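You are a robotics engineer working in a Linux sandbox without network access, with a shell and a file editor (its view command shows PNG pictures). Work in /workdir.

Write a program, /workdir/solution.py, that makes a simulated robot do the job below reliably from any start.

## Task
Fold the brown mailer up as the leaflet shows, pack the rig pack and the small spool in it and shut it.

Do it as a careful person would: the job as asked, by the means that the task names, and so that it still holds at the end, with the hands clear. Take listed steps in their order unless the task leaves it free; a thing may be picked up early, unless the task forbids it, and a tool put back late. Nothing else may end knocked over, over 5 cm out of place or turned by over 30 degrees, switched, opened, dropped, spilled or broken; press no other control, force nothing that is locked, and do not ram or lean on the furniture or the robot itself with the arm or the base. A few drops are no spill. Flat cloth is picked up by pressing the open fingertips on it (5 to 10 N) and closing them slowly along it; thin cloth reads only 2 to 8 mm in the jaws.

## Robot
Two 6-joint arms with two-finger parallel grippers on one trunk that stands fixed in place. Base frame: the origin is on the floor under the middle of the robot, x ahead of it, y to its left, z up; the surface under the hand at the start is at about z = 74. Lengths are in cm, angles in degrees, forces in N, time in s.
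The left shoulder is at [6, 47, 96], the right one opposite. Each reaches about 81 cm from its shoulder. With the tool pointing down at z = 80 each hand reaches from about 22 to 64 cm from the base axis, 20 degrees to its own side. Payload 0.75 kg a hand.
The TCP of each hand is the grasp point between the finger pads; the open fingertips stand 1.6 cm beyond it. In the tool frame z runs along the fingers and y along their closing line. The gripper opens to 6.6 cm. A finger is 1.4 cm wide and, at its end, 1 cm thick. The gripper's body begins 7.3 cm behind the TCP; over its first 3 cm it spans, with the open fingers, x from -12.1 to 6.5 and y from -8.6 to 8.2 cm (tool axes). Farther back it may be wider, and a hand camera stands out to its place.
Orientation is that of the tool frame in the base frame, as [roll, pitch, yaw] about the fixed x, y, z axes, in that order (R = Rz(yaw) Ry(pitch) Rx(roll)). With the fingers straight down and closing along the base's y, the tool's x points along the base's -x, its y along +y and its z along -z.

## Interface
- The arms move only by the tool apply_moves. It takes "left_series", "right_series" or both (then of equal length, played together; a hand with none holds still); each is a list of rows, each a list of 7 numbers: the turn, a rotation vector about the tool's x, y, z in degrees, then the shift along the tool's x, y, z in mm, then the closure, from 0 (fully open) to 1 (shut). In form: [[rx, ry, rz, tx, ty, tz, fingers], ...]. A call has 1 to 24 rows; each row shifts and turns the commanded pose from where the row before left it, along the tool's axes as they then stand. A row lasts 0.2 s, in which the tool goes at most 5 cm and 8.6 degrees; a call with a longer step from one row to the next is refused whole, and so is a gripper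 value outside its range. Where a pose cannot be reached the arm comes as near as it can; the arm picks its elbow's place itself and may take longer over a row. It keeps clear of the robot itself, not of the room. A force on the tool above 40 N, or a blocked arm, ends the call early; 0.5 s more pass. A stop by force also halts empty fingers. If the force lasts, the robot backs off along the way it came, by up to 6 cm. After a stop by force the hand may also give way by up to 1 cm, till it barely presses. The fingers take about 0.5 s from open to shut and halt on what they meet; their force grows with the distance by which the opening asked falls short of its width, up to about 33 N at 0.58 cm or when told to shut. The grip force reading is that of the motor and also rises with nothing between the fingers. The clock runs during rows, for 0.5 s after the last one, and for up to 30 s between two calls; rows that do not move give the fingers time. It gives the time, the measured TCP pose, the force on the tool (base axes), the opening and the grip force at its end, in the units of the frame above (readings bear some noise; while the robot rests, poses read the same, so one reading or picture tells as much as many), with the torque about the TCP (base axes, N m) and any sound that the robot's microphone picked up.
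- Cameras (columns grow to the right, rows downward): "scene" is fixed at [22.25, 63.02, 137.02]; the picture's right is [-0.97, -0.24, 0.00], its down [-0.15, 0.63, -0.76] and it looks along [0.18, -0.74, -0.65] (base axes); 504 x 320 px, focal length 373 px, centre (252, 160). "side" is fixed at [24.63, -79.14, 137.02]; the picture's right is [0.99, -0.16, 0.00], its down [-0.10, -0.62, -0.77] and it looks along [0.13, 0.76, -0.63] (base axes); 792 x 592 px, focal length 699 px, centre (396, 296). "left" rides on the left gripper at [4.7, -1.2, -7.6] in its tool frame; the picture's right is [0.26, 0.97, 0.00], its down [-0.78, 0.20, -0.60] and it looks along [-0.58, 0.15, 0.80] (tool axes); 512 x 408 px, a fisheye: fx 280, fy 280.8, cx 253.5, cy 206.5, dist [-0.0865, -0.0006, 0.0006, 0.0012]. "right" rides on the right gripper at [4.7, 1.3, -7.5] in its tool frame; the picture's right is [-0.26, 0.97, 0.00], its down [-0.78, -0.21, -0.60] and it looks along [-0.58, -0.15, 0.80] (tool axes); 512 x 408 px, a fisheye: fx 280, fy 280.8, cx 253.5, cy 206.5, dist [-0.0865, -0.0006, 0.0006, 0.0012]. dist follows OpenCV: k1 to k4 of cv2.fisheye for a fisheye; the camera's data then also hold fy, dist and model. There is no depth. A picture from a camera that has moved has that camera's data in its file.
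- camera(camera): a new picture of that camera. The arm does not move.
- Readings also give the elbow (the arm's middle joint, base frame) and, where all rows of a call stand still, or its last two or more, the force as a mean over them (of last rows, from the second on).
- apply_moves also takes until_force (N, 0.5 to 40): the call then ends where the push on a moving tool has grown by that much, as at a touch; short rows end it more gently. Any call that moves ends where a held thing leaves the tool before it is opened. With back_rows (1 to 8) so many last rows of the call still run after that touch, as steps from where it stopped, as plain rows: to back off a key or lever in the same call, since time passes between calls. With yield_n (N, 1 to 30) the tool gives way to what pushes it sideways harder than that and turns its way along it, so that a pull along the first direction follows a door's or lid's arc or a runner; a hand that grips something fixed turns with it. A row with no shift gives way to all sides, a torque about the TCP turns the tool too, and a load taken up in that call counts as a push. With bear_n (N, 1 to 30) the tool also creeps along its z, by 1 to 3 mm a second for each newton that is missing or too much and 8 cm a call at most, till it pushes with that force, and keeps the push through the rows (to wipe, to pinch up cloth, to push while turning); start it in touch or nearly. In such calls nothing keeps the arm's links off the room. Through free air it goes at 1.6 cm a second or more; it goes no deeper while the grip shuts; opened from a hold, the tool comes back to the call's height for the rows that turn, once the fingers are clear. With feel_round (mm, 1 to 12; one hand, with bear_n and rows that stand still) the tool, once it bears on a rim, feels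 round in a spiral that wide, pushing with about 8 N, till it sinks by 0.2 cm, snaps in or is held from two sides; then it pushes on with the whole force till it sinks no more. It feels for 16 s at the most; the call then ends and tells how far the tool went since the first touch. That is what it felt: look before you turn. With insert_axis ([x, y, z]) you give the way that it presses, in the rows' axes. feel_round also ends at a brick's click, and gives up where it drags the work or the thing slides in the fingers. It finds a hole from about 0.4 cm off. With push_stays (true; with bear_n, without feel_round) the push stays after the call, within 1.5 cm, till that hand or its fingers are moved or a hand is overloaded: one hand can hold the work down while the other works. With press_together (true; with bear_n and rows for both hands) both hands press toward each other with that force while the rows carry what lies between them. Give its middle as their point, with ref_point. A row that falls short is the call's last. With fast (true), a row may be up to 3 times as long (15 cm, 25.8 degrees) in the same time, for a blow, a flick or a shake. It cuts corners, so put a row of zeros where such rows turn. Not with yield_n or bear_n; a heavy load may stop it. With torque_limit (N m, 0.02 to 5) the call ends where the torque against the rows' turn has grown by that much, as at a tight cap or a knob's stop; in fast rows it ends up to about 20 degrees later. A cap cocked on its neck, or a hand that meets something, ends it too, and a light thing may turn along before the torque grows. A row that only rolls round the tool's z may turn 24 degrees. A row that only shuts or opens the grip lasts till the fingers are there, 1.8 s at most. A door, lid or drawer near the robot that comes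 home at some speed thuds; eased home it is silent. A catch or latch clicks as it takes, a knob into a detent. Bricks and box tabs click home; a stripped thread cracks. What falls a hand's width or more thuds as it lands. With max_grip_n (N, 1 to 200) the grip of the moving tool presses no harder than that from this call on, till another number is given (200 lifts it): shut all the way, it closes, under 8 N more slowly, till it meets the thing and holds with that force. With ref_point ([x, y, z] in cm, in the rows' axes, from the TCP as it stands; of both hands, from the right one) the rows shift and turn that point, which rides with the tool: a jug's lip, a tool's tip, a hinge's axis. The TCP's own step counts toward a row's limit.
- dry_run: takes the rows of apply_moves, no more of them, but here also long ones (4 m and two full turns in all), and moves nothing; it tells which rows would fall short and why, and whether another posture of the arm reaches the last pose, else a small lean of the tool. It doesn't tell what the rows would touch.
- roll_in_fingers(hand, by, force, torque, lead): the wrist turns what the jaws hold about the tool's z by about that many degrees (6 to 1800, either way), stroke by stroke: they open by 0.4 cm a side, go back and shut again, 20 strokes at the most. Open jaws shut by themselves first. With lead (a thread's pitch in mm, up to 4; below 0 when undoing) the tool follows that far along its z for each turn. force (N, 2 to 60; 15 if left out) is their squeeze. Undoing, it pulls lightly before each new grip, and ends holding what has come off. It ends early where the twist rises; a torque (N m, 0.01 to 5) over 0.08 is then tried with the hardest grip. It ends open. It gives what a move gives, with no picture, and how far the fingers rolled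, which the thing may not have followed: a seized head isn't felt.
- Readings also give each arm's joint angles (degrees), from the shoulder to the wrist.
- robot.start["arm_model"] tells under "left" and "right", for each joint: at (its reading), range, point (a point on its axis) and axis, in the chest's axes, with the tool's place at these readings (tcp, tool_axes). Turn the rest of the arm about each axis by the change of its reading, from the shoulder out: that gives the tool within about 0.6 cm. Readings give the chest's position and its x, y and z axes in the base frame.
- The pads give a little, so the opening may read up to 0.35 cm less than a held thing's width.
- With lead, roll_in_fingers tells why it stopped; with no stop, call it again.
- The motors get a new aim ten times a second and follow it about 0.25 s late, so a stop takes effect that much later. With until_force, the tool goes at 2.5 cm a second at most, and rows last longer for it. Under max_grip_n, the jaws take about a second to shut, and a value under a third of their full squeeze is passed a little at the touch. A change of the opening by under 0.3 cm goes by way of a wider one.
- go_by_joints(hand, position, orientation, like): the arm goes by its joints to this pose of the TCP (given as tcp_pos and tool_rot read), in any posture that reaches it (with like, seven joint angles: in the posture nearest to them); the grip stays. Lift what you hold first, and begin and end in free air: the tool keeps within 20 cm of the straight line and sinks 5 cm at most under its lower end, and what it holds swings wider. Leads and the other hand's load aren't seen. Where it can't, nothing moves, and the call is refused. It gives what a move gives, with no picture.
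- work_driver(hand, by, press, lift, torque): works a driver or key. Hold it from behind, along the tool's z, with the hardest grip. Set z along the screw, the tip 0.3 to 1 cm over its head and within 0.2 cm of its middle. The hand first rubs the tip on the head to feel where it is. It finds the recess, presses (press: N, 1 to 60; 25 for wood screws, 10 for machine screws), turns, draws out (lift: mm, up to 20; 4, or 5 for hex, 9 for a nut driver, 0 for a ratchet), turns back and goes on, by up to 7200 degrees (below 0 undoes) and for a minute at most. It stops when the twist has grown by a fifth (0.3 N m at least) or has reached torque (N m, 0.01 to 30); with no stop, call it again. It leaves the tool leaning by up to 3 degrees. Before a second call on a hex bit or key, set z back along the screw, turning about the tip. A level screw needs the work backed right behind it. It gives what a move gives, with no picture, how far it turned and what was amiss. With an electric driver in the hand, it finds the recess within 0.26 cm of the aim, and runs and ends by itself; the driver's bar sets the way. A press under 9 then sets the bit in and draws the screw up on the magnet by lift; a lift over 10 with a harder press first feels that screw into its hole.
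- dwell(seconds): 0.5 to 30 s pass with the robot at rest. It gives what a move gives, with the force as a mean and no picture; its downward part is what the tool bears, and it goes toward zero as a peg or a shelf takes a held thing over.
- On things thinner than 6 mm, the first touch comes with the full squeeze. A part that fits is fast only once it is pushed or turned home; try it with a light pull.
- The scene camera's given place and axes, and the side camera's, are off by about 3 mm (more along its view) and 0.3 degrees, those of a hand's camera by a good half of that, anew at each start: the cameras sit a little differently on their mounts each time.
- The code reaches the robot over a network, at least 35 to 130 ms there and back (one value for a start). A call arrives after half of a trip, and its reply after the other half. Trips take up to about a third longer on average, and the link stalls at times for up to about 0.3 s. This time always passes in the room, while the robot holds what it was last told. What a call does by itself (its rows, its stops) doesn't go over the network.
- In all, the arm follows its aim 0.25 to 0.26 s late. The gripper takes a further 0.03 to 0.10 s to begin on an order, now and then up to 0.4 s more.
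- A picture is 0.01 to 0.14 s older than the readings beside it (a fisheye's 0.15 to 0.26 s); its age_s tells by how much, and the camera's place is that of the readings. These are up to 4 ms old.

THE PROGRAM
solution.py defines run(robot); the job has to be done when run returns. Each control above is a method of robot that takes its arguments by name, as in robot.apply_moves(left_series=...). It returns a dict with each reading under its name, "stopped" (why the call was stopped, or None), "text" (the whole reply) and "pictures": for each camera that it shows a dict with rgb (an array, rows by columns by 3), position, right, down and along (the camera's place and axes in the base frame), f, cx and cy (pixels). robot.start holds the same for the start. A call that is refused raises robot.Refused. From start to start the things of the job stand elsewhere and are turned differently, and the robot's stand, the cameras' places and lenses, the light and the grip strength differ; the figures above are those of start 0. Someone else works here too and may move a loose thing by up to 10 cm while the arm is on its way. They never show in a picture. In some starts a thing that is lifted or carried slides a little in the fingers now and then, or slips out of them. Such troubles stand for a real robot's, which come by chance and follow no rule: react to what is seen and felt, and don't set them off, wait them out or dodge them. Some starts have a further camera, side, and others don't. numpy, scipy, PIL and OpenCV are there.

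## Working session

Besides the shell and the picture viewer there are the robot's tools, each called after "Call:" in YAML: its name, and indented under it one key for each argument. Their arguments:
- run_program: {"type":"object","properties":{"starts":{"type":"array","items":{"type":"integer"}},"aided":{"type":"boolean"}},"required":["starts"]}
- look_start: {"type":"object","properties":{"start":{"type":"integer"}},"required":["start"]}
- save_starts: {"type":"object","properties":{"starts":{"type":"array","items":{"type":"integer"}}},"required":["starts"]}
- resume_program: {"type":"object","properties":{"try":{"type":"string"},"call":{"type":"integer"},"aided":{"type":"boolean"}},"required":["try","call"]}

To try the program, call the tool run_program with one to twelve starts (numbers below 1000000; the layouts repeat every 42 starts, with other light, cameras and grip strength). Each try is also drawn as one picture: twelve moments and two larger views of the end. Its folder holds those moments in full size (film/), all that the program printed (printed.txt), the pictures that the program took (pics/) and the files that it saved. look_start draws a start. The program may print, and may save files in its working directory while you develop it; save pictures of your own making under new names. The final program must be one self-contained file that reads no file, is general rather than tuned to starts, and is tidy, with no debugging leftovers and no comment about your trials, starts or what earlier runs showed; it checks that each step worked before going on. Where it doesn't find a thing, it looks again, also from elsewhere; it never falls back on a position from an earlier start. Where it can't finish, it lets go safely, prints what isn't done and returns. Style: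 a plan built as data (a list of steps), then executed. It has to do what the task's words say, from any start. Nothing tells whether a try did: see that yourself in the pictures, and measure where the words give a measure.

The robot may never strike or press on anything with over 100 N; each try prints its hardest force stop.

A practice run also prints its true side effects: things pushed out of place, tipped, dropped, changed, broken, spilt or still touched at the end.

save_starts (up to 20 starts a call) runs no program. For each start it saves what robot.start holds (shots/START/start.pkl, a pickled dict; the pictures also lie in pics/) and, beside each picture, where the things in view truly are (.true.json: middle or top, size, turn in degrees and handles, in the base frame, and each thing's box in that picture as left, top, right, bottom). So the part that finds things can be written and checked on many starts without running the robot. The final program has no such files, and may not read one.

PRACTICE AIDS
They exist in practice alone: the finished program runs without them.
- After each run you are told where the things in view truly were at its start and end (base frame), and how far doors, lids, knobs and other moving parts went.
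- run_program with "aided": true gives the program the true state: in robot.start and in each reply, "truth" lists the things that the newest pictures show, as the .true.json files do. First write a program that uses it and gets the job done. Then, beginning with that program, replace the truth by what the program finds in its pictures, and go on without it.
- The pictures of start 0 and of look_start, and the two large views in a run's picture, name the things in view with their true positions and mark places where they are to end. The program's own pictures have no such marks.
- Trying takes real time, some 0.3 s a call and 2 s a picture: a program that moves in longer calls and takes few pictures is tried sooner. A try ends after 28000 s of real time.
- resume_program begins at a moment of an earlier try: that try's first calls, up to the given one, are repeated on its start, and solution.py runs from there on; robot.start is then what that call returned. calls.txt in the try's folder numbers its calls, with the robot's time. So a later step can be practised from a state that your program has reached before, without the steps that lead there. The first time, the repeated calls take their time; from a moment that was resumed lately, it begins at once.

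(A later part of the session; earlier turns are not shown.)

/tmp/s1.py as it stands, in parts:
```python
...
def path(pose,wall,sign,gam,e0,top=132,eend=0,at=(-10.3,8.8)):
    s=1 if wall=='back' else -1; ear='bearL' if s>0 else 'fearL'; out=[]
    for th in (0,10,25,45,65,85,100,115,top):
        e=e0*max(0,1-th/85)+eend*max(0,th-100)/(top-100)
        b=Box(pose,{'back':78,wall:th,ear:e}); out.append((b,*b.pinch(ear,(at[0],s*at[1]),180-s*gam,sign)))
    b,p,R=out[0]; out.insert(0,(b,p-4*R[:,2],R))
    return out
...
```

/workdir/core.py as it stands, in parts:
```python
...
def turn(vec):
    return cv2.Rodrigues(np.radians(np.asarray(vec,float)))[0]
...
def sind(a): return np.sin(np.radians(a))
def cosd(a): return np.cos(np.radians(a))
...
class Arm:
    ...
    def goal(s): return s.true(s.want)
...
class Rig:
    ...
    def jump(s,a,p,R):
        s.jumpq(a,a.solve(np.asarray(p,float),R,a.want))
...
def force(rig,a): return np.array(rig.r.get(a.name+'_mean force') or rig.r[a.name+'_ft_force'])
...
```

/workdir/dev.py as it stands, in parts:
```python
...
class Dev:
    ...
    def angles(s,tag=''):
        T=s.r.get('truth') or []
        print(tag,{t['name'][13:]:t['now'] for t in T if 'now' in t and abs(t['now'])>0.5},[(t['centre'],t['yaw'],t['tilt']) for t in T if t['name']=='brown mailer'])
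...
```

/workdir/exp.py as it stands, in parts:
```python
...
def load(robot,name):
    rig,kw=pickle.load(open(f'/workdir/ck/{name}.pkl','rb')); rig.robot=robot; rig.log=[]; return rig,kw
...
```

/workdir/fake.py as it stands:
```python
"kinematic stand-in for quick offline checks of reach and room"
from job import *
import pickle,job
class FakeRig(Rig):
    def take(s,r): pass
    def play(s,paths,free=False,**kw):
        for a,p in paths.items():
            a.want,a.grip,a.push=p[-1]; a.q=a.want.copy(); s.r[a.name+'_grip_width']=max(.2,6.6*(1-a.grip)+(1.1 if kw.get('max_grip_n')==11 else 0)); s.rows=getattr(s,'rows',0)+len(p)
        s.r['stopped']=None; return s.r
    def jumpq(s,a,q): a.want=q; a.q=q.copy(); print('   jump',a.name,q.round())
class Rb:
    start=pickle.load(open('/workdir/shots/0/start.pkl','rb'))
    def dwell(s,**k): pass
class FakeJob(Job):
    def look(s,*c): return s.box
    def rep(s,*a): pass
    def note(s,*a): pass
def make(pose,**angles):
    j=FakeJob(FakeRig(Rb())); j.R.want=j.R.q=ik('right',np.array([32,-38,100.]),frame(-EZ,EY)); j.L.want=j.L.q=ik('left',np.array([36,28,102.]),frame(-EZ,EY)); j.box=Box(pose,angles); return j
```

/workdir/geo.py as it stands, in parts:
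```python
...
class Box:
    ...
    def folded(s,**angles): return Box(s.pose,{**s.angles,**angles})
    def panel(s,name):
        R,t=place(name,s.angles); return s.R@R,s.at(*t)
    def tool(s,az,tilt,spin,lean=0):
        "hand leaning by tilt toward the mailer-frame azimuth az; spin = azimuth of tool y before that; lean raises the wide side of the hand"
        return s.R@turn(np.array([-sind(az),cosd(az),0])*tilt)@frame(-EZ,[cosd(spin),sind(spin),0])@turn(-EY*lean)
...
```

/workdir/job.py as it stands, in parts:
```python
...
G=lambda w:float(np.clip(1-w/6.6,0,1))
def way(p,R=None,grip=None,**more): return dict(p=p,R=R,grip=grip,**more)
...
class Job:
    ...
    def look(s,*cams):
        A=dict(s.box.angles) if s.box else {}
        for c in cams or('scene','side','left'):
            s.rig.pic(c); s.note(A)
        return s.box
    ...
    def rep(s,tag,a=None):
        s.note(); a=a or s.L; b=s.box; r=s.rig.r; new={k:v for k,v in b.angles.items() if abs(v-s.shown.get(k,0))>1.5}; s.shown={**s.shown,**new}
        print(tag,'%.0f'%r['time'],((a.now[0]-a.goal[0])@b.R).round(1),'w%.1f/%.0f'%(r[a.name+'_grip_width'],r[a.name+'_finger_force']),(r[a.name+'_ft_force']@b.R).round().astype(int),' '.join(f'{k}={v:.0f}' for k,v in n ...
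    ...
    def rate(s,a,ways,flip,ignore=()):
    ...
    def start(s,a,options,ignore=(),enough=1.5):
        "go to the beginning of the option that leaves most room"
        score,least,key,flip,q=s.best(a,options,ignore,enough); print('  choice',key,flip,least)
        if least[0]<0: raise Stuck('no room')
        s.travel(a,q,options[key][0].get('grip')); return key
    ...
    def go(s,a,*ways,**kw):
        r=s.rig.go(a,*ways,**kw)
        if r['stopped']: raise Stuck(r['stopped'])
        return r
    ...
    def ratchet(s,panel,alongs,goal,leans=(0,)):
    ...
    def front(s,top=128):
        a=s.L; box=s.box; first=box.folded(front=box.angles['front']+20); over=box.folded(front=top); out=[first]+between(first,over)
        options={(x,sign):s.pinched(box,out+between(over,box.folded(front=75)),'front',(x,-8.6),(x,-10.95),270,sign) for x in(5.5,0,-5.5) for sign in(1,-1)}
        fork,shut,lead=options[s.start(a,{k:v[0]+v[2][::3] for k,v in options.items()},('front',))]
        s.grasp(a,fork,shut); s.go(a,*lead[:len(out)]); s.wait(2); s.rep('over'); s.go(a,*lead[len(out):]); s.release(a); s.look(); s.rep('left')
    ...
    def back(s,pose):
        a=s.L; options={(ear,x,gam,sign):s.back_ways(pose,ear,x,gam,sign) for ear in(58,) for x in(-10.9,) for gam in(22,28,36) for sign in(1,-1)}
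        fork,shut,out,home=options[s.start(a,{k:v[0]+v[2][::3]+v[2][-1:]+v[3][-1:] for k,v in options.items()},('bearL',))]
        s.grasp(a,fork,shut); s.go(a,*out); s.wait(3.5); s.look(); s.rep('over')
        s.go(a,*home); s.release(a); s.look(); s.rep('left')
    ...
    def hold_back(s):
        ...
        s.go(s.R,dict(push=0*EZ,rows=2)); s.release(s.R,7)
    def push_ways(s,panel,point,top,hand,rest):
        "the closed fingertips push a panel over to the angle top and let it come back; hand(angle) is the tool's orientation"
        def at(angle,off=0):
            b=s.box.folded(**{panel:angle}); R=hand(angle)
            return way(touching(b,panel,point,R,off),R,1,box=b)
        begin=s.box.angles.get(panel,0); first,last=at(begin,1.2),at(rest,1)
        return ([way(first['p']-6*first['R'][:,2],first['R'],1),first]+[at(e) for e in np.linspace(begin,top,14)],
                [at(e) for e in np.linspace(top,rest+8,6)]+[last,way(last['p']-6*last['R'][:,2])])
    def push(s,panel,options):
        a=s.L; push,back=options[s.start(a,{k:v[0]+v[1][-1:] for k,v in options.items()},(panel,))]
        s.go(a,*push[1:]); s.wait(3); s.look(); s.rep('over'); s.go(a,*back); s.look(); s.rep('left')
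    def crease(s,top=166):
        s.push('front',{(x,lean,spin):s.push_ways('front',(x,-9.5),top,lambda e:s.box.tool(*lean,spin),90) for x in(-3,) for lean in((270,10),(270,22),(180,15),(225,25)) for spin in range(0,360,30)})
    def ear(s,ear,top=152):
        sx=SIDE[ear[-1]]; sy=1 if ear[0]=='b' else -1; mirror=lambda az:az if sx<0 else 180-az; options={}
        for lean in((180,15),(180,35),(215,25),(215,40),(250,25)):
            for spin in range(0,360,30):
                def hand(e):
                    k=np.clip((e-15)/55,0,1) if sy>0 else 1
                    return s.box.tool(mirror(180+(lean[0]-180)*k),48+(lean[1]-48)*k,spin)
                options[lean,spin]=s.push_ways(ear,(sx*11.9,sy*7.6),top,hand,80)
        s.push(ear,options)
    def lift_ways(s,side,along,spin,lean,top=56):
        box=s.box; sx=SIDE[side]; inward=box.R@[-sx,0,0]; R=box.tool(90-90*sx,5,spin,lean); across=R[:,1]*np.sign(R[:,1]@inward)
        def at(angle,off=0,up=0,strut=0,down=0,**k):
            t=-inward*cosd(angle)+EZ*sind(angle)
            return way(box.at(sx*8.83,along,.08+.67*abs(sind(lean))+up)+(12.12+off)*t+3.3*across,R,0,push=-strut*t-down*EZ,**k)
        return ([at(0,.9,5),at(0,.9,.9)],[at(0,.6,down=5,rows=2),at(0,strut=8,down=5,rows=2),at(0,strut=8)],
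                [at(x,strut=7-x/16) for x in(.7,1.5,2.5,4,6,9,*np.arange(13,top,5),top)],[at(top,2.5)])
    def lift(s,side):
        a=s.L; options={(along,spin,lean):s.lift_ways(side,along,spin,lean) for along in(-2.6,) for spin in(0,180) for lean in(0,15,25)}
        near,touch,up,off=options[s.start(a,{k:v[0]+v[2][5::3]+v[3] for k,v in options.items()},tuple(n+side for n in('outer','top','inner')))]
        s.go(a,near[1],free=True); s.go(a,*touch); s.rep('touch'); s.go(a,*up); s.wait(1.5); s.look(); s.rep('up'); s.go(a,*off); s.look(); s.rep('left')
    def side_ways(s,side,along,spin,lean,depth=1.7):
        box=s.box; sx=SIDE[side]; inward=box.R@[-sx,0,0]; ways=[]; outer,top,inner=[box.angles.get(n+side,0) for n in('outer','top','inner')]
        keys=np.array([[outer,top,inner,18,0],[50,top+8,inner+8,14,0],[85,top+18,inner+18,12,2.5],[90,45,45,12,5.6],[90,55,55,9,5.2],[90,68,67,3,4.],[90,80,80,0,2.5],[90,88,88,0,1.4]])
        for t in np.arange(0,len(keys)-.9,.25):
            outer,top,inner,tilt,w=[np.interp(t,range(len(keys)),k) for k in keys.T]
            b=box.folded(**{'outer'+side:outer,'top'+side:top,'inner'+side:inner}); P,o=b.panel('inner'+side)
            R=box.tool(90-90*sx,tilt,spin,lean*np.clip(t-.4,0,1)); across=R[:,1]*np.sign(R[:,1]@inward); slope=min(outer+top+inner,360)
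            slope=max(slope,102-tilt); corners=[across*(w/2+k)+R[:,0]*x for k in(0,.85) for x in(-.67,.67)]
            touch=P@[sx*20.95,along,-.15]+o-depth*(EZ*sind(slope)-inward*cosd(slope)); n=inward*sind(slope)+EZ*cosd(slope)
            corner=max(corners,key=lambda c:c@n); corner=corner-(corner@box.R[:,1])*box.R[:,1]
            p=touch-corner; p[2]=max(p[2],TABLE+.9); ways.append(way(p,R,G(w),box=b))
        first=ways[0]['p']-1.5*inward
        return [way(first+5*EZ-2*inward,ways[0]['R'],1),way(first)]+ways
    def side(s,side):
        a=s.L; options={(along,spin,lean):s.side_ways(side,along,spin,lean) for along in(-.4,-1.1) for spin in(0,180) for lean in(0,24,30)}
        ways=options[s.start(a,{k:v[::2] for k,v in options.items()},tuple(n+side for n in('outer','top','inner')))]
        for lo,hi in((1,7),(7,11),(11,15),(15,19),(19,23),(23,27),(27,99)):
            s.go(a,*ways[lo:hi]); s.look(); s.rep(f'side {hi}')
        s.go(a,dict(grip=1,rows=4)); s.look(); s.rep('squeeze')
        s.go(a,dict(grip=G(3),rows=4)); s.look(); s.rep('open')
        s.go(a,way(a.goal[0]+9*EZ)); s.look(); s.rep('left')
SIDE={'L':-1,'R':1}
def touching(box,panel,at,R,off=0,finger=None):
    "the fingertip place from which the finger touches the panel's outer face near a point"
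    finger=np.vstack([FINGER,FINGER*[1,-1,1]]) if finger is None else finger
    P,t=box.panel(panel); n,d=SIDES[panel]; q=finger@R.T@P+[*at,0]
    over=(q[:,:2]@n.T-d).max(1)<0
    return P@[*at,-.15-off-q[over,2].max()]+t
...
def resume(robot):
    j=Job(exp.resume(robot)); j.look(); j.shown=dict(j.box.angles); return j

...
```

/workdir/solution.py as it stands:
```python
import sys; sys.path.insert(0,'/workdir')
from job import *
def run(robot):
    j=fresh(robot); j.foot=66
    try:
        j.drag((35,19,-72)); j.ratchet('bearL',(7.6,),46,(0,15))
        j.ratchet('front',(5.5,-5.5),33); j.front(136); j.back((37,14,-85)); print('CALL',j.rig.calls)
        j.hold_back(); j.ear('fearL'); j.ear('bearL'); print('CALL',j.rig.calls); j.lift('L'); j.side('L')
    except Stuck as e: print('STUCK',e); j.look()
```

View /workdir/start0/pics/000_side.png

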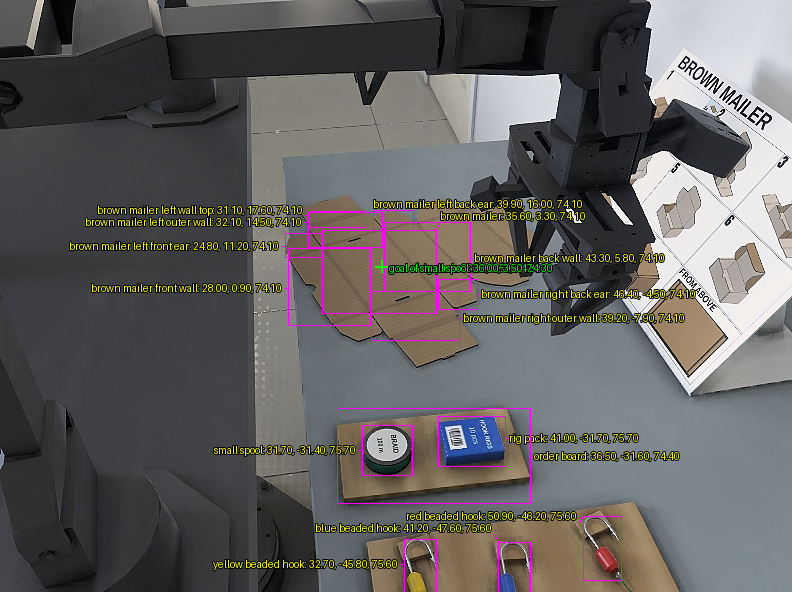

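```bash
cd /workdir; ls runs | tail -15; ls runs/048_start0; cat runs/048_start0/solution.py 2>/dev/null; cat runs/048_start0/printed.txt | cut -c1-200; cat last.sh
```

```text
039_start0
040_start0
041_start0
042_start0
043_start0
043_start16
043_start27
043_start5
044_start0
045_start0
046_start0
047_start0
048_start0
049_start0
050_start0
calls.txt
film
film.png
pics
printed.txt
solution.py
import sys; sys.path.insert(0,'/workdir')
from job import *
def run(robot):
    j=resume(robot); j.foot=66
    try:
        j.ratchet('front',(5.5,-5.5),33); j.front(); j.back((37,14,-85)); print('CALL',j.rig.calls)
        j.hold_back(); j.crease(); j.ear('fearL'); j.ear('bearL'); print('CALL',j.rig.calls); j.lift('L'); j.side('L')
    except Stuck as e: print('STUCK',e); j.look()
  choice (5.5, 0, 41, 0) False (np.float64(3.9), 'joints')
up 174 [-0.2 -0.2 -0.4] w4.6/0 [-2 -3 16] front=81 [ 37.6  20.7 -63. ] 
left 177 [0.1 0.  0.1] w6.6/0 [-1  0 -2] front=39 [ 38.3  20.8 -62. ] 
  choice (5.5, 1) False (0.8, 'table')
fork 181 [ 0.  -0.2  0.1] w3.0/0 [1 0 1]  [ 38.3  20.8 -62. ] 
   !! ['stopped in row 7 (left hand): the held thing left the tool; the commanded pose is now the measured one']
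shut 186 [0.4 0.2 0.5] w0.3/33 [-6  1 10] front=52 [ 39.7  21.  -62. ] 
over 192 [0.4 0.6 0.8] w0.2/33 [-3  0  7] front=127 [ 38.8  20.3 -63. ] 
left 197 [ 0.1  0.  -0. ] w2.8/0 [-1  0 -2] front=70 [ 38.9  20.2 -62. ] 
  choice (58, -10.9, 22, -1) True (0.2, 'table')
fork 206 [0.  0.  0.1] w2.3/0 [0 1 1] wingL=23 [ 38.9  20.2 -62. ] 
shut 208 [0.  0.  0.2] w0.2/33 [-1 -1  0] bearL=58 [ 39.1  19.9 -62. ] 
over 220 [0.1 0.2 0.4] w0.2/33 [ 1  0 -1] back=135 bearR=-1 bearL=-16 [ 40.1  20.2 -67. ] 
left 227 [0.1 0.2 0.2] w2.8/0 [ 0  2 -4] back=75 bearL=1 [ 37.5  14.  -86. ] 
CALL 39
  choice (28, 1) False (np.float64(0.3), 'joints')
fork 234 [-0.2 -0.1  0.1] w3.3/0 [ 4 -3  2]  [ 37.5  14.  -86. ] 
shut 236 [-0.1  0.1  0. ] w0.2/33 [-3  4  0]  [ 37.7  14.  -86. ] 
hold 238 [ 0. -0.  0.] w0.2/33 [-3  3 14] back=90 [ 37.6  13.8 -86. ] 
  choice (-3, (270, 10), 0) False (1.3, 'lid')
over 256 [0.5 0.1 0.9] w0.0/26 [-6 -9 18] front=153 fearR=-42 fearL=-42 [ 38.6  13.4 -89. ] 
left 259 [0.1 0.1 0.1] w0.0/26 [-1  0 -2] front=88 fearR=-19 fearL=-19 [ 38.6  13.4 -88. ] 
  choice ((215, 40), 120) True (0.5, 'robot')
over 277 [0.2 0.3 0. ] w0.0/26 [-2  0  1] front=82 bearR=0 [ 38.3  13.3 -87. ] 
left 279 [0.1 0.3 0.1] w0.0/26 [ 1  2 -2]  [ 38.3  13.3 -86. ] 
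  choice ((215, 40), 180) True (0.7, 'wingL')
over 301 [ 0.   0.2 -0.2] w0.0/25 [-2 -3  1] front=72 fearL=70 bearL=158 wingL=130 [ 38.3  13.4 -87. ] 
left 303 [ 0.1  0.1 -0. ] w0.0/26 [ 2  2 -2] bearL=91 wingL=74 [ 38.3  13.4 -87. ] 
CALL 76
  choice (-2.6, 180, 0) False (1.7, 'wingL')
  tight travel -0.19999999999999996
touch 310 [0.1 0.1 0.1] w6.6/0 [-9 -3  2]  [ 38.2  13.4 -87. ] 
up 316 [-0.  -0.1 -0.4] w6.6/0 [ 0  0 -2]  [ 38.2  13.3 -87. ] 
left 317 [0.1 0.3 0.1] w6.6/0 [ 0 -1 -2]  [ 38.2  13.3 -87. ] 
  choice (-1.1, 180, 30) False (np.float64(0.6), 'joints')
side 7 324 [0.1 0.1 0. ] w0.0/26 [ 1  1 -1]  [ 38.2  13.4 -87. ] 
side 11 326 [ 0.1  0.  -0. ] w2.5/0 [-2 -1  2]  [ 38.2  13.4 -87. ] 
side 15 328 [ 0.1 -0.  -0.1] w5.6/0 [-2 -1  1]  [ 38.2  13.4 -87. ] 
side 19 330 [ 0.2  0.  -0. ] w5.2/0 [-1 -2  1]  [ 38.2  13.4 -87. ] 
side 23 332 [0.2 0.2 0.1] w4.0/0 [-3 -1  2] front=74 [ 38.1  13.3 -86. ] 
side 27 334 [0.3 0.5 0.5] w2.6/1 [-4  3  7] front=81 fearL=72 [ 38.   13.3 -86. ] 
side 99 335 [0.2 0.5 0.4] w1.4/0 [2 3 8] front=84 fearL=66 [ 38.   13.3 -85. ] 
squeeze 337 [0.  0.6 0.4] w0.2/33 [-2  5 13] fearL=73 [ 37.9  13.3 -85. ] 
open 340 [0.1 0.4 0.3] w3.0/1 [0 3 7] fearL=56 [ 37.9  13.3 -85. ] 
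left 341 [ 0.1 -0.1 -0. ] w3.0/0 [-1  1 -1] fearL=58 [ 38.   13.3 -86. ] 
#!/bin/bash
d=$(ls -d /workdir/runs/* | tail -1); echo $d; grep -v '^\.\.\.\.' $d/printed.txt | cut -c1-${1:-220}
```

```bash
cd /workdir; cat > solution.py <<'E'
import sys; sys.path.insert(0,'/workdir')
from job import *
def run(robot):
    j=resume(robot); j.foot=66
    try:
        j.ratchet('front',(5.5,-5.5),33); j.front(138); j.back((37,14,-85)); print('CALL',j.rig.calls)
        j.hold_back(); j.ear('fearL'); j.ear('bearL'); print('CALL',j.rig.calls)
        for k in range(3):
            j.lift('L')
            if j.box.angles['outerL']>15: break
        print('CALL',j.rig.calls); j.side('L')
    except Stuck as e: print('STUCK',e); j.look()
E
```

```text
(no output)
```

Call:
resume_program:
  try: "039_start0"
  call: 110
  aided: true

```text
start 0: the program ran to its end; ended at 361 s after 153 calls; force stops 0; side effects: post box back is still touched; post box right back ear is still touched; picture: runs/051_start0/film.png
truly, at the start (base frame, cm): brown mailer middle [35.6, 3.3, 74.1], turned -72.0 degrees; rig pack middle [41.0, -31.7, 75.7], turned -92.0 degrees; brown mailer inside top [36.0, 3.5, 74.3], turned -72.0 degrees; small spool middle [31.7, -31.4, 75.7], turned -92.0 degrees; brown mailer back wall middle [43.3, 5.8, 74.1], turned to -0.0 degrees (shut 90.0, open 0.0); brown mailer front wall middle [28.0, 0.9, 74.1], turned to 0.0 degrees (shut 90.0, open 0.0); brown mailer left outer wall middle [32.1, 14.5, 74.1], turned to -0.0 degrees (shut 90.0, open 0.0); blue beaded hook middle [41.2, -47.6, 75.6], turned -96.0 degrees; brown mailer left back ear middle [39.9, 16.0, 74.1], turned to 0.0 degrees (shut 90.0, open 0.0); brown mailer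 left front ear middle [24.8, 11.2, 74.1], turned to -0.0 degrees (shut 90.0, open 0.0); red beaded hook middle [50.9, -46.2, 75.6], turned -76.0 degrees; brown mailer left wall top middle [31.1, 17.6, 74.1], turned to -0.0 degrees (shut 90.0, open 0.0); yellow beaded hook middle [32.7, -45.8, 75.6], turned -82.0 degrees; brown mailer right outer wall middle [39.2, -7.9, 74.1], turned to -0.0 degrees (shut 90.0, open 0.0); order board middle [36.5, -31.6, 74.4], turned -92.0 degrees; brown mailer right back ear middle [46.4, -4.5, 74.1], turned to 0.0 degrees (shut 90.0, open 0.0)
truly, at the end (base frame, cm): brown mailer middle [37.4, 13.6, 74.2], turned -86.0 degrees; rig pack middle [41.0, -31.7, 75.7], turned -92.0 degrees; brown mailer inside top [37.8, 13.6, 74.3], turned -86.0 degrees; small spool middle [31.7, -31.4, 75.7], turned -92.0 degrees; brown mailer right back ear middle [43.3, 3.3, 76.9], turned to -0.0 degrees (shut 90.0, open 0.0); brown mailer left lid wing middle [41.2, 23.6, 85.0], turned to 17.8 degrees (shut 90.0, open 0.0); brown mailer right lid wing middle [43.2, 4.2, 85.0], turned to 0.4 degrees (shut 90.0, open 0.0); brown mailer right outer wall middle [38.3, 1.9, 74.2], turned to 0.5 degrees (shut 90.0, open 0.0); brown mailer back wall middle [42.5, 14.0, 77.1], turned to 90.9 degrees (shut 90.0, open 0.0); brown mailer right wall top middle [38.5, -1.4, 74.2], turned to 0.1 degrees (shut 90.0, open 0.0); brown mailer left front ear middle [33.2, 22.2, 77.4], turned to 80.3 degrees (shut 90.0, open 0.0); brown mailer lid middle [42.5, 14.0, 84.9], turned to -1.1 degrees (shut 90.0, open 0.0); brown mailer left back ear middle [39.7, 22.3, 76.9], turned to 89.3 degrees (shut 90.0, open 0.0); brown mailer right front ear middle [32.4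, 2.5, 76.8], turned to -1.0 degrees (shut 90.0, open 0.0); brown mailer tuck flap middle [42.5, 14.0, 92.5], turned to 0.3 degrees (shut 90.0, open 0.0); brown mailer right inner wall middle [38.7, -4.5, 74.2], turned to 0.0 degrees (shut 90.0, open 0.0)
truly, parts that move: brown mailer back wall turns from 90 (shut) to 0 (open) degrees: -0 at the start, -0.1 to 135.8 on the way, 90.9 at the end; brown mailer front wall turns from 90 (shut) to 0 (open) degrees: 0 at the start, 0 to 137.4 on the way, 76.5 at the end; brown mailer left outer wall turns from 90 (shut) to 0 (open) degrees: -0 at the start, -0.1 to 0.7 on the way, 0 at the end; brown mailer left back ear turns from 90 (shut) to 0 (open) degrees: 0 at the start, -16.4 to 158.2 on the way, 89.3 at the end; brown mailer left front ear turns from 90 (shut) to 0 (open) degrees: -0 at the start, -3.5 to 141.2 on the way, 80.3 at the end; brown mailer left wall top turns from 90 (shut) to 0 (open) degrees: -0 at the start, -0.2 to 0.9 on the way, -0.1 at the end; brown mailer right outer wall turns from 90 (shut) to 0 (open) degrees: -0 at the start, -0 to 0.6 on the way, 0.5 at the end; brown mailer right back ear turns from 90 (shut) to 0 (open) degrees: 0 at the start, -1.9 to 1.1 on the way, -0 at the end
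ingL=23 [ 39.8  20.6 -62. ] 
shut 209 [0.  0.  0.1] w0.2/33 [0 1 0] bearL=58 [ 40.1  20.3 -62. ] 
over 221 [0.1 0.2 0.3] w0.2/33 [ 1  1 -2] back=136 bearR=-2 bearL=-16 [ 40.8  20.5 -67. ] 
left 228 [0.  0.1 0.1] w2.8/0 [ 0  3 -3] back=76 bearL=1 [ 37.5  14.  -86. ] 
CALL 44
  choice (28, 1) False (np.float64(0.3), 'joints')
fork 235 [-0.1 -0.1 -0. ] w3.3/0 [ 2 -2  2]  [ 37.5  14.  -86. ] 
shut 237 [-0.1  0.  -0. ] w0.2/34 [-2  1  0] bearR=0 [ 37.6  14.  -86. ] 
hold 238 [ 0. -0. -0.] w0.2/32 [-6  6 12] back=91 [ 37.6  13.8 -86. ] 
  choice ((180, 35), 210) False (0.6, 'wingL')
over 262 [-0.1 -0.  -0.2] w0.0/25 [0 1 2] front=68 fearL=141 wingL=18 [ 37.5  13.7 -86. ] 
left 264 [ 0. -0. -0.] w0.0/26 [ 2  2 -2] fearL=81 [ 37.5  13.7 -86. ] 
  choice ((215, 40), 180) False (0.7, 'wingL')
over 280 [ 0.1  0.1 -0.1] w0.0/26 [-2 -1  1] bearL=158 [ 37.5  13.7 -86. ] 
left 283 [-0.1  0.2 -0. ] w0.0/26 [ 1  2 -1] bearL=91 [ 37.5  13.7 -87. ] 
CALL 74
  choice (-2.6, 0, 0) False (np.float64(2.2), 'joints')
touch 295 [ 0.1 -0.   0.2] w6.6/0 [-7 -3  0]  [ 37.5  13.6 -86. ] 
up 301 [ 0.1 -0.2 -0.4] w6.6/0 [-1  0 -2]  [ 37.5  13.6 -86. ] 
left 302 [ 0.   0.1 -0. ] w6.6/0 [ 0 -1 -2]  [ 37.5  13.6 -86. ] 
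  choice (-2.6, 0, 0) False (np.float64(2.5), 'joints')
touch 307 [ 0.1 -0.2  0.2] w6.6/0 [-10  -4   2]  [ 37.5  13.6 -86. ] 
up 313 [ 0.1 -0.1 -0.4] w6.6/0 [ 0  0 -2]  [ 37.6  13.6 -86. ] 
left 315 [-0.   0.1 -0.2] w6.6/0 [2 3 0]  [ 37.6  13.6 -86. ] 
  choice (-2.6, 0, 0) False (np.float64(2.5), 'joints')
touch 320 [0.1 0.1 0.2] w6.6/0 [-7 -3  0]  [ 37.5  13.5 -86. ] 
up 326 [ 0.1 -0.2 -0.4] w6.6/0 [ 0  0 -2]  [ 37.6  13.6 -86. ] 
left 327 [-0.  -0.1  0.1] w6.6/0 [2 2 0]  [ 37.6  13.6 -86. ] 
CALL 111
  choice (-1.1, 180, 30) False (np.float64(0.8), 'joints')
side 7 342 [ 0.   0.1 -0. ] w0.0/26 [ 2  3 -1]  [ 37.6  13.6 -86. ] 
side 11 344 [ 0.  0. -0.] w2.5/0 [-1 -1  2]  [ 37.6  13.6 -86. ] 
side 15 346 [ 0.3 -0.   0. ] w5.6/0 [-3 -2  1]  [ 37.6  13.6 -86. ] 
side 19 349 [0.1 0.1 0.1] w5.2/0 [-2 -1  2]  [ 37.6  13.6 -86. ] 
side 23 350 [0.1 0.3 0.2] w4.0/0 [-3  0  4]  [ 37.5  13.6 -86. ] 
side 27 352 [0.3 0.7 0.8] w2.5/0 [-3  5 11] front=72 fearL=86 [ 37.5  13.6 -86. ] 
side 99 354 [-0.   0.9  0.8] w1.5/1 [ 1  8 11] front=76 fearL=82 [ 37.4  13.5 -85. ] 
squeeze 356 [-0.1  0.8  0.7] w0.2/33 [-2 10 15] fearL=88 bearL=89 [ 37.3  13.5 -85. ] 
open 359 [-0.1  0.8  0.7] w3.0/0 [0 0 0] fearL=80 [ 37.4  13.6 -86. ] 
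left 361 [0.2 0.3 0.1] w3.0/0 [-1 -1 -2]  [ 37.4  13.6 -86. ]
```

```bash
cd /workdir; sed -n '180,188p' runs/051_start0/calls.txt | cut -c1-150
python - <<'E'
import re
s=open('job.py').read()
a=s.index("    def lift_ways"); b=s.index("SIDE={")
s=s[:a]+'''    def side_ways(s,side,along,spin,lean,depth=1.7):
        box=s.box; sx=SIDE[side]; inward=box.R@[-sx,0,0]; ways=[]; outer,top,inner=[box.angles.get(n+side,0) for n in('outer','top','inner')]
        keys=np.array([[max(outer,9),top,inner,42,0],[25,top+3,inner+3,36,0],[50,top+8,inner+8,20,0],[85,top+18,inner+18,12,2.5],[90,45,45,12,5.6],[90,55,55,9,5.2],[90,68,67,3,4.],[90,80,80,0,2.5],[90,88,88,0,1.4]])
        for t in np.arange(0,len(keys)-.9,.25):
            outer,top,inner,tilt,w=[np.interp(t,range(len(keys)),k) for k in keys.T]
            b=box.folded(**{'outer'+side:outer,'top'+side:top,'inner'+side:inner}); P,o=b.panel('inner'+side)
            R=box.tool(90-90*sx,tilt,spin,lean*np.clip(t-1.4,0,1)); across=R[:,1]*np.sign(R[:,1]@inward); slope=min(outer+top+inner,360)
            slope=max(slope,80-tilt); corners=[across*(w/2+k)+R[:,0]*x for k in(0,.85) for x in(-.67,.67)]
            touch=P@[sx*20.95,along,-.15]+o-depth*(EZ*sind(slope)-inward*cosd(slope)); n=inward*sind(slope)+EZ*cosd(slope)
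            corner=max(corners,key=lambda c:c@n); corner=corner-(corner@box.R[:,1])*box.R[:,1]
            p=touch-corner; p[2]=max(p[2],TABLE+.9); ways.append(way(p,R,G(w),box=b))
        first=ways[0]['p']-3.5*inward
        return [way(first+5*EZ,ways[0]['R'],1),way(first)]+ways
    def side(s,side):
        a=s.L; options={(along,spin,lean):s.side_ways(side,along,spin,lean) for along in(-.4,-1.1) for spin in(0,180) for lean in(0,24,30)}
        ways=options[s.start(a,{k:v[::2] for k,v in options.items()},tuple(n+side for n in('outer','top','inner')))]
        p,R=s.R.goal; s.go(a,ways[1]); s.go(s.R,way(p+1.2*EZ,turn(s.box.R[:,1]*-SIDE[side]*5)@R,push=0*EZ,rows=3)); s.look(); s.rep('raised',s.R); print(s.z)
        s.go(a,ways[2]); s.go(s.R,way(p,R,rows=3),dict(push=-16*EZ,rows=2)); s.look(); s.rep('lowered',s.R)
        for lo,hi in((3,7),(7,11),(11,15),(15,19),(19,23),(23,27),(27,31),(31,99)):
            s.go(a,*ways[lo:hi]); s.look(); s.rep(f'side {hi}')
        s.go(a,dict(grip=1,rows=4)); s.look(); s.rep('squeeze')
        s.go(a,dict(grip=G(3),rows=4)); s.look(); s.rep('open')
        s.go(a,way(a.goal[0]+9*EZ)); s.look(); s.rep('left')
'''+s[b:]
s+='''
def resume_held(robot):
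    import pickle
    old,_=pickle.load(open('/workdir/ck/s1.pkl','rb')); rig=Rig(robot)
    for h,a in rig.arms.items():
        a.cal=old.arms[h].cal; a.grip=float(np.clip(1-robot.start[h+'_grip_width']/6.6,0,1))
    rig.take(dict(robot.start,stopped=None,text='time')); rig.calls=0; rig.R.grip=1
    p,R=rig.L.now; rig.jump(rig.L,p+2*EZ,R); p,R=rig.R.now; rig.jump(rig.R,p+.3*EZ,R); rig.go(rig.R,way(p,R,1,push=-16*EZ,rows=2))
    j=Job(rig); j.look(); j.shown={}; j.rep('resumed'); return j
'''
open('job.py','w').write(s)
E
cat > solution.py <<'E'
import sys; sys.path.insert(0,'/workdir')
from job import *
def run(robot):
    j=resume_held(robot); j.foot=66
    try:
        j.side('L')
    except Stuck as e: print('STUCK',e); j.look()
E
cat > /tmp/t.py <<'E'
import sys; sys.path.insert(0,'/workdir')
from fake import *
j=make((37.5,13.7,-86),front=70,back=76,fearL=81,bearL=91,wingL=18); j.foot=66; j.z=0
j.hold_back(); j.box=j.box.folded(back=90); j.side('L')
E
python /tmp/t.py
```

```text
180 280.9 s camera
181 283.3 s apply_moves
182 283.4 s camera
183 283.6 s camera
184 283.7 s camera
185 289.7 s apply_moves
186 292.3 s apply_moves
187 293.4 s apply_moves
188 295.0 s apply_moves
  choice (36, 1) False (np.float64(0.7), 'joints')
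  choice (-0.4, 180, 24) False (0.1, 'lid')
0
```

Call:
resume_program:
  try: "051_start0"
  call: 184
  aided: true

```text
start 0: the program ran to its end; ended at 323 s after 63 calls; force stops 0; side effects: post box back is still touched; post box right back ear is still touched; picture: runs/052_start0/film.png
truly, at the start (base frame, cm): brown mailer middle [35.6, 3.3, 74.1], turned -72.0 degrees; rig pack middle [41.0, -31.7, 75.7], turned -92.0 degrees; brown mailer inside top [36.0, 3.5, 74.3], turned -72.0 degrees; small spool middle [31.7, -31.4, 75.7], turned -92.0 degrees; brown mailer back wall middle [43.3, 5.8, 74.1], turned to -0.0 degrees (shut 90.0, open 0.0); brown mailer front wall middle [28.0, 0.9, 74.1], turned to 0.0 degrees (shut 90.0, open 0.0); brown mailer left outer wall middle [32.1, 14.5, 74.1], turned to -0.0 degrees (shut 90.0, open 0.0); blue beaded hook middle [41.2, -47.6, 75.6], turned -96.0 degrees; brown mailer left back ear middle [39.9, 16.0, 74.1], turned to 0.0 degrees (shut 90.0, open 0.0); brown mailer left front ear middle [24.8, 11.2, 74.1], turned to -0.0 degrees (shut 90.0, open 0.0); red beaded hook middle [50.9, -46.2, 75.6], turned -76.0 degrees; brown mailer left wall top middle [31.1, 17.6, 74.1], turned to -0.0 degrees (shut 90.0, open 0.0); yellow beaded hook middle [32.7, -45.8, 75.6], turned -82.0 degrees; brown mailer right outer wall middle [39.2, -7.9, 74.1], turned to -0.0 degrees (shut 90.0, open 0.0); order board middle [36.5, -31.6, 74.4], turned -92.0 degrees; brown mailer right back ear middle [46.4, -4.5, 74.1], turned to 0.0 degrees (shut 90.0, open 0.0)
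truly, at the end (base frame, cm): brown mailer middle [37.7, 13.8, 74.2], turned -86.0 degrees; rig pack middle [41.0, -31.7, 75.7], turned -92.0 degrees; brown mailer inside top [38.1, 13.8, 74.3], turned -86.0 degrees; small spool middle [31.7, -31.4, 75.7], turned -92.0 degrees; brown mailer right back ear middle [43.5, 3.4, 76.9], turned to -0.2 degrees (shut 90.0, open 0.0); brown mailer left lid wing middle [40.3, 21.8, 85.1], turned to 87.7 degrees (shut 90.0, open 0.0); brown mailer left inner wall middle [37.1, 22.2, 80.2], turned to 74.2 degrees (shut 90.0, open 0.0); brown mailer right lid wing middle [43.5, 4.3, 85.0], turned to 1.4 degrees (shut 90.0, open 0.0); brown mailer right outer wall middle [38.4, 2.1, 74.2], turned to 0.6 degrees (shut 90.0, open 0.0); brown mailer left wall top middle [36.9, 25.1, 79.8], turned to 39.2 degrees (shut 90.0, open 0.0); brown mailer back wall middle [42.8, 14.1, 77.1], turned to 89.7 degrees (shut 90.0, open 0.0); brown mailer right wall top middle [38.6, -1.1, 74.2], turned to 1.2 degrees (shut 90.0, open 0.0); brown mailer left front ear middle [32.9, 22.3, 77.6], turned to 82.6 degrees (shut 90.0, open 0.0); brown mailer left outer wall middle [37.0, 23.9, 76.8], turned to 63.5 degrees (shut 90.0, open 0.0); brown mailer lid middle [42.9, 14.1, 85.0], turned to -1.4 degrees (shut 90.0, open 0.0); brown mailer left back ear middle [40.0, 22.5, 77.0], turned to 89.1 degrees (shut 90.0, open 0.0)
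truly, parts that move: brown mailer back wall turns from 90 (shut) to 0 (open) degrees: -0 at the start, -0 to 136.4 on the way, 89.7 at the end; brown mailer front wall turns from 90 (shut) to 0 (open) degrees: 0 at the start, 0 to 137.1 on the way, 66.1 at the end; brown mailer left outer wall turns from 90 (shut) to 0 (open) degrees: -0 at the start, -0.1 to 90.5 on the way, 63.5 at the end; brown mailer left back ear turns from 90 (shut) to 0 (open) degrees: 0 at the start, -15.1 to 155.1 on the way, 89.1 at the end; brown mailer left front ear turns from 90 (shut) to 0 (open) degrees: -0 at the start, -3.2 to 144.1 on the way, 82.6 at the end; brown mailer left wall top turns from 90 (shut) to 0 (open) degrees: -0 at the start, -0 to 70.7 on the way, 39.2 at the end; brown mailer right outer wall turns from 90 (shut) to 0 (open) degrees: -0 at the start, -0.1 to 2.5 on the way, 0.6 at the end; brown mailer right back ear turns from 90 (shut) to 0 (open) degrees: 0 at the start, -2.7 to 0.9 on the way, -0.2 at the end
resumed 287 [-0.3 -0.6 -1.2] w0.0/26 [-2  0 -2] wingL=18 back=90 fearL=83 bearL=89 [ 37.7  13.8 -86. ] 
  choice (-1.1, 180, 24) False (0.2, 'tuck')
raised 294 [-0.1  0.  -0.1] w0.2/33 [-1  2 -2] outerR=2 back=86 front=67 [ 37.6  14.2 -86. ] TILT 7
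75.6
lowered 297 [-0. -0. -0.] w0.2/33 [-5  2 12] outerR=1 back=90 topL=5 innerL=5 outerL=10 [ 37.7  13.9 -86. ] 
side 7 299 [-0.   0.  -0.1] w0.0/26 [ 0  2 -4] topL=9 innerL=8 outerL=22 [ 37.6  13.8 -86. ] 
side 11 301 [-0.   0.2  0.1] w0.0/26 [-1  3 -1] outerL=52 [ 37.6  13.8 -85. ] 
side 15 303 [-0.7  0.3  0.1] w2.4/0 [-11  -4   6] wingR=2 wingL=119 fearL=90 innerL=4 outerL=90 lid=-4 [ 37.7  13.7 -86. ] 
side 19 305 [-0.1  0.2  0.2] w5.6/0 [-4 -2  2] wingL=162 fearL=96 topL=65 innerL=20 bearL=92 [ 37.7  13.6 -86. ] 
side 23 307 [0.3 0.2 0.2] w5.3/0 [-2 -1  4] wingL=88 fearL=98 topL=71 innerL=34 bearL=90 [ 37.7  13.6 -86. ] 
side 27 309 [0.3 0.2 0.2] w4.0/2 [-2 -2  4] fearL=91 topL=65 innerL=66 outerL=89 lid=-2 [ 37.7  13.7 -86. ] 
   !! ['stopped in row 4 (left hand): the held thing left the tool; the commanded pose is now the measured one']
side 31 315 [0.2 0.2 0.1] w2.5/6 [1 0 3] fearL=89 topL=52 innerL=106 [ 37.7  13.7 -86. ] 
side 99 317 [0.4 0.2 0.4] w1.7/14 [3 2 9] innerL=115 [ 37.8  13.6 -86. ] 
squeeze 319 [0.1 0.2 0.3] w0.8/30 [0 2 7] topL=55 innerL=123 outerL=90 [ 37.8  13.6 -86. ] 
open 321 [0.4 0.1 0.3] w3.1/1 [3 1 3] topL=41 innerL=116 [ 37.7  13.7 -86. ] 
left 322 [-0.   0.2  0.1] w3.1/0 [ 0  0 -2] fearL=83 topL=39 innerL=74 outerL=64 [ 37.7  13.8 -86. ]
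```

```bash
cd /workdir
python - <<'E'
s=open('job.py').read()
s=s.replace('''    def push_ways(s,panel,point,top,hand,rest):''','''    def push_ways(s,panel,point,top,hand,rest,force=lambda e:0):''')
s=s.replace('''            return way(touching(b,panel,point,R,off),R,1,box=b)''','''            return way(touching(b,panel,point,R,off),R,1,box=b,push=b.panel(panel)[0][:,2]*force(angle))''')
s=s.replace('''lambda e:s.box.tool(*lean,spin),90)''','''lambda e:s.box.tool(*lean,spin),95,lambda e:np.interp(e,(132,150),(0,17)))''').replace("def crease(s,top=166)","def crease(s,top=164)")
s=s.replace("(sx*11.9,sy*7.6),top,hand,80)","(sx*11.9,sy*6.6),top,hand,80)")
s=s.replace('''        s.go(a,dict(grip=G(3),rows=4)); s.look(); s.rep('open')''','''        s.go(a,way(a.goal[0]-.5*EZ,push=-14*EZ,rows=5)); s.look(); s.rep('down')
        s.go(a,dict(push=0*EZ),dict(grip=G(3),rows=4)); s.look(); s.rep('open')''')
open('job.py','w').write(s)
E
cat > solution.py <<'E'
import sys; sys.path.insert(0,'/workdir')
from job import *
def run(robot):
    j=resume(robot); j.foot=66
    try:
        j.hold_back(); j.crease(); j.ear('bearL'); j.ear('fearL'); print('CALL',j.rig.calls); j.side('L')
    except Stuck as e: print('STUCK',e); j.look()
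E
cat > /tmp/t.py <<'E'
import sys; sys.path.insert(0,'/workdir')
from fake import *
j=make((37.5,13.7,-86),front=76,back=76,wingL=18); j.foot=66; j.z=0
j.hold_back(); j.box=j.box.folded(back=90); j.crease(); j.box=j.box.folded(front=93,fearL=-22,fearR=-22); j.ear('bearL'); j.box=j.box.folded(bearL=88); j.ear('fearL'); j.box=j.box.folded(fearL=85); j.side('L')
E
python /tmp/t.py; sed -n '150,156p' runs/051_start0/calls.txt
```

```text
  choice (36, 1) False (np.float64(0.7), 'joints')
  choice (-3, (270, 10), 0) False (1.4, 'lid')
  choice ((180, 15), 120) False (0.0, 'lid')
  choice ((180, 15), 120) False (0.0, 'lid')
  choice (-0.4, 180, 24) False (0.1, 'lid')
0
150 226.5 s apply_moves
151 227.6 s apply_moves
152 227.7 s camera
153 227.8 s camera
154 228.0 s camera
155 233.6 s apply_moves
156 234.8 s apply_moves
```

```bash
cd /workdir; cat > /tmp/t.py <<'E'
import sys; sys.path.insert(0,'/workdir')
from fake import *
j=make((37.5,13.7,-86),front=76,back=76,wingL=0); j.foot=66; j.z=0
j.hold_back(); j.box=j.box.folded(back=90,front=93,fearL=-22,fearR=-22)
def ear(s,ear,top,y,leans):
    sx=SIDE[ear[-1]]; sy=1 if ear[0]=='b' else -1; mirror=lambda az:az if sx<0 else 180-az; out=[]
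    for lean in leans:
        for spin in range(0,360,30):
            def hand(e):
                k=np.clip((e-15)/55,0,1) if sy>0 else 1
                return s.box.tool(mirror(180+(lean[0]-180)*k),48+(lean[1]-48)*k,spin)
            v=s.push_ways(ear,(sx*11.9,sy*y),top,hand,80)
            for flip in (0,1): out.append((s.rate(s.L,v[0]+v[1][-1:],flip,(ear,))[0],lean,spin,flip))
    out.sort(reverse=True); print(ear,y,[(float(o[0][0]),o[0][1])+o[1:] for o in out[:5]])
for y in (7.6,6.6):
  ear(j,'bearL',152,y,((180,15),(180,35),(215,25),(215,40),(250,25)))
  ear(j,'fearL',152,y,((180,15),(180,35),(215,25),(215,40),(250,25),(150,25),(150,40)))
E
python /tmp/t.py
```

```text
  choice (36, 1) False (np.float64(0.7), 'joints')
bearL 7.6 [(1.0, 'wingL', (215, 40), 210, 1), (1.0, 'wingL', (215, 40), 210, 0), (0.7, 'wingL', (215, 40), 180, 1), (0.7, 'wingL', (215, 40), 180, 0), (0.3, 'wingL', (215, 40), 300, 1)]
fearL 7.6 [(1.0, 'wingL', (180, 35), 210, 0), (0.9, 'wingL', (180, 35), 30, 1), (0.2, 'robot', (180, 35), 300, 1), (0.2, 'robot', (180, 35), 300, 0), (0.0, 'wingL', (180, 35), 270, 1)]
bearL 6.6 [(0.5, 'wingL', (215, 40), 210, 1), (0.5, 'wingL', (215, 40), 210, 0), (0.3, 'wingL', (215, 40), 300, 1), (0.3, 'wingL', (215, 40), 300, 0), (0.2, 'wingL', (215, 40), 30, 1)]
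fearL 6.6 [(1.0, 'wingL', (180, 35), 210, 0), (1.0, 'wingL', (180, 35), 30, 1), (0.0, 'wingL', (180, 35), 270, 1), (0.0, 'wingL', (180, 35), 270, 0), (0.0, 'wingL', (180, 35), 240, 0)]
```

```bash
cd /workdir; cat > /tmp/t.py <<'E'
import sys; sys.path.insert(0,'/workdir')
from fake import *
for lid in (0,-30):
  j=make((37.5,13.7,-86),front=76,back=76,wingL=0); j.foot=66; j.z=0
  j.hold_back(); j.box=j.box.folded(back=90,front=90,fearL=85,bearL=85,lid=lid)
  for spin in (0,180):
    for lean in (-15,0,10,20,30):
        v=j.side_ways('L',-.4,spin,lean)
        print(lid,spin,lean,[ (float(r[0][0]),r[0][1],None if r[1] is None else r[1].round()) for r in (j.rate(j.L,v[::2],f,('outerL','topL','innerL')) for f in (0,1))])
E
python /tmp/t.py
```

```text
  choice (36, 1) False (np.float64(0.7), 'joints')
0 0 -15 [(-15.3, 'joints', array([ -9.,  18., 134.,  59.,  51., 126.])), (-6.2, 'joints', array([  -9.,   18.,  134., -121.,  -51.,  -54.]))]
0 0 0 [(-10.2, 'joints', array([ -9.,  18., 134.,  59.,  51., 126.])), (-1.4, 'joints', array([  -9.,   18.,  134., -121.,  -51.,  -54.]))]
0 0 10 [(-8.4, 'joints', array([ -9.,  18., 134.,  59.,  51., 126.])), (0.0, 'lid', array([  -9.,   18.,  134., -121.,  -51.,  -54.]))]
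0 0 20 [(-7.4, 'joints', array([ -9.,  18., 134.,  59.,  51., 126.])), (0.0, 'lid', array([  -9.,   18.,  134., -121.,  -51.,  -54.]))]
0 0 30 [(-6.9, 'joints', array([ -9.,  18., 134.,  59.,  51., 126.])), (0.0, 'lid', array([  -9.,   18.,  134., -121.,  -51.,  -54.]))]
0 180 -15 [(0.0, 'tuck', array([ -9.,  18., 134.,  59.,  51., -54.])), (-7.9, 'joints', array([  -9.,   18.,  134., -121.,  -51.,  126.]))]
0 180 0 [(0.0, 'lid', array([ -9.,  18., 134.,  59.,  51., -54.])), (-10.2, 'joints', array([  -9.,   18.,  134., -121.,  -51.,  126.]))]
0 180 10 [(0.1, 'lid', array([ -9.,  18., 134.,  59.,  51., -54.])), (-10.3, 'joints', array([  -9.,   18.,  134., -121.,  -51.,  126.]))]
0 180 20 [(0.0, 'tuck', array([ -9.,  18., 134.,  59.,  51., -54.])), (-1.8, 'joints', array([  -9.,   18.,  134., -121.,  -51.,  126.]))]
0 180 30 [(-0.1, 'joints', array([ -9.,  18., 134.,  59.,  51., -54.])), (-0.1, 'joints', array([  -9.,   18.,  134., -121.,  -51.,  126.]))]
  choice (36, 1) False (np.float64(0.7), 'joints')
-30 0 -15 [(-15.3, 'joints', array([ -9.,  18., 134.,  59.,  51., 126.])), (-6.2, 'joints', array([  -9.,   18.,  134., -121.,  -51.,  -54.]))]
-30 0 0 [(-10.2, 'joints', array([ -9.,  18., 134.,  59.,  51., 126.])), (-1.4, 'joints', array([  -9.,   18.,  134., -121.,  -51.,  -54.]))]
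-30 0 10 [(-8.4, 'joints', array([ -9.,  18., 134.,  59.,  51., 126.])), (0.0, 'lid', array([  -9.,   18.,  134., -121.,  -51.,  -54.]))]
-30 0 20 [(-7.4, 'joints', array([ -9.,  18., 134.,  59.,  51., 126.])), (0.0, 'lid', array([  -9.,   18.,  134., -121.,  -51.,  -54.]))]
-30 0 30 [(-6.9, 'joints', array([ -9.,  18., 134.,  59.,  51., 126.])), (0.0, 'lid', array([  -9.,   18.,  134., -121.,  -51.,  -54.]))]
-30 180 -15 [(0.0, 'lid', array([ -9.,  18., 134.,  59.,  51., -54.])), (-7.9, 'joints', array([  -9.,   18.,  134., -121.,  -51.,  126.]))]
-30 180 0 [(0.0, 'lid', array([ -9.,  18., 134.,  59.,  51., -54.])), (-10.2, 'joints', array([  -9.,   18.,  134., -121.,  -51.,  126.]))]
-30 180 10 [(0.8, 'lid', array([ -9.,  18., 134.,  59.,  51., -54.])), (-10.3, 'joints', array([  -9.,   18.,  134., -121.,  -51.,  126.]))]
-30 180 20 [(0.9, 'joints', array([ -9.,  18., 134.,  59.,  51., -54.])), (-1.8, 'joints', array([  -9.,   18.,  134., -121.,  -51.,  126.]))]
-30 180 30 [(-0.1, 'joints', array([ -9.,  18., 134.,  59.,  51., -54.])), (-0.1, 'joints', array([  -9.,   18.,  134., -121.,  -51.,  126.]))]
```

```bash
cd /workdir; python - <<'E'
s=open('job.py').read()
s=s.replace('''    def push(s,panel,options):
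        a=s.L; push,back=options[s.start(a,{k:v[0]+v[1][-1:] for k,v in options.items()},(panel,))]''','''    def push(s,panel,options):
        s.box=s.box.folded(wingL=0)
        a=s.L; push,back=options[s.start(a,{k:v[0]+v[1][-1:] for k,v in options.items()},(panel,))]''')
s=s.replace('''        sx=SIDE[ear[-1]]; sy=1 if ear[0]=='b' else -1;''','''        s.box=s.box.folded(wingL=0); sx=SIDE[ear[-1]]; sy=1 if ear[0]=='b' else -1;''')
open('job.py','w').write(s)
E
sed -i 's/^j=make.*/j=make((37.5,13.7,-86),front=76,back=76,wingL=18); j.foot=66; j.z=0/' /tmp/t.py; echo ok
```

```text
ok
```

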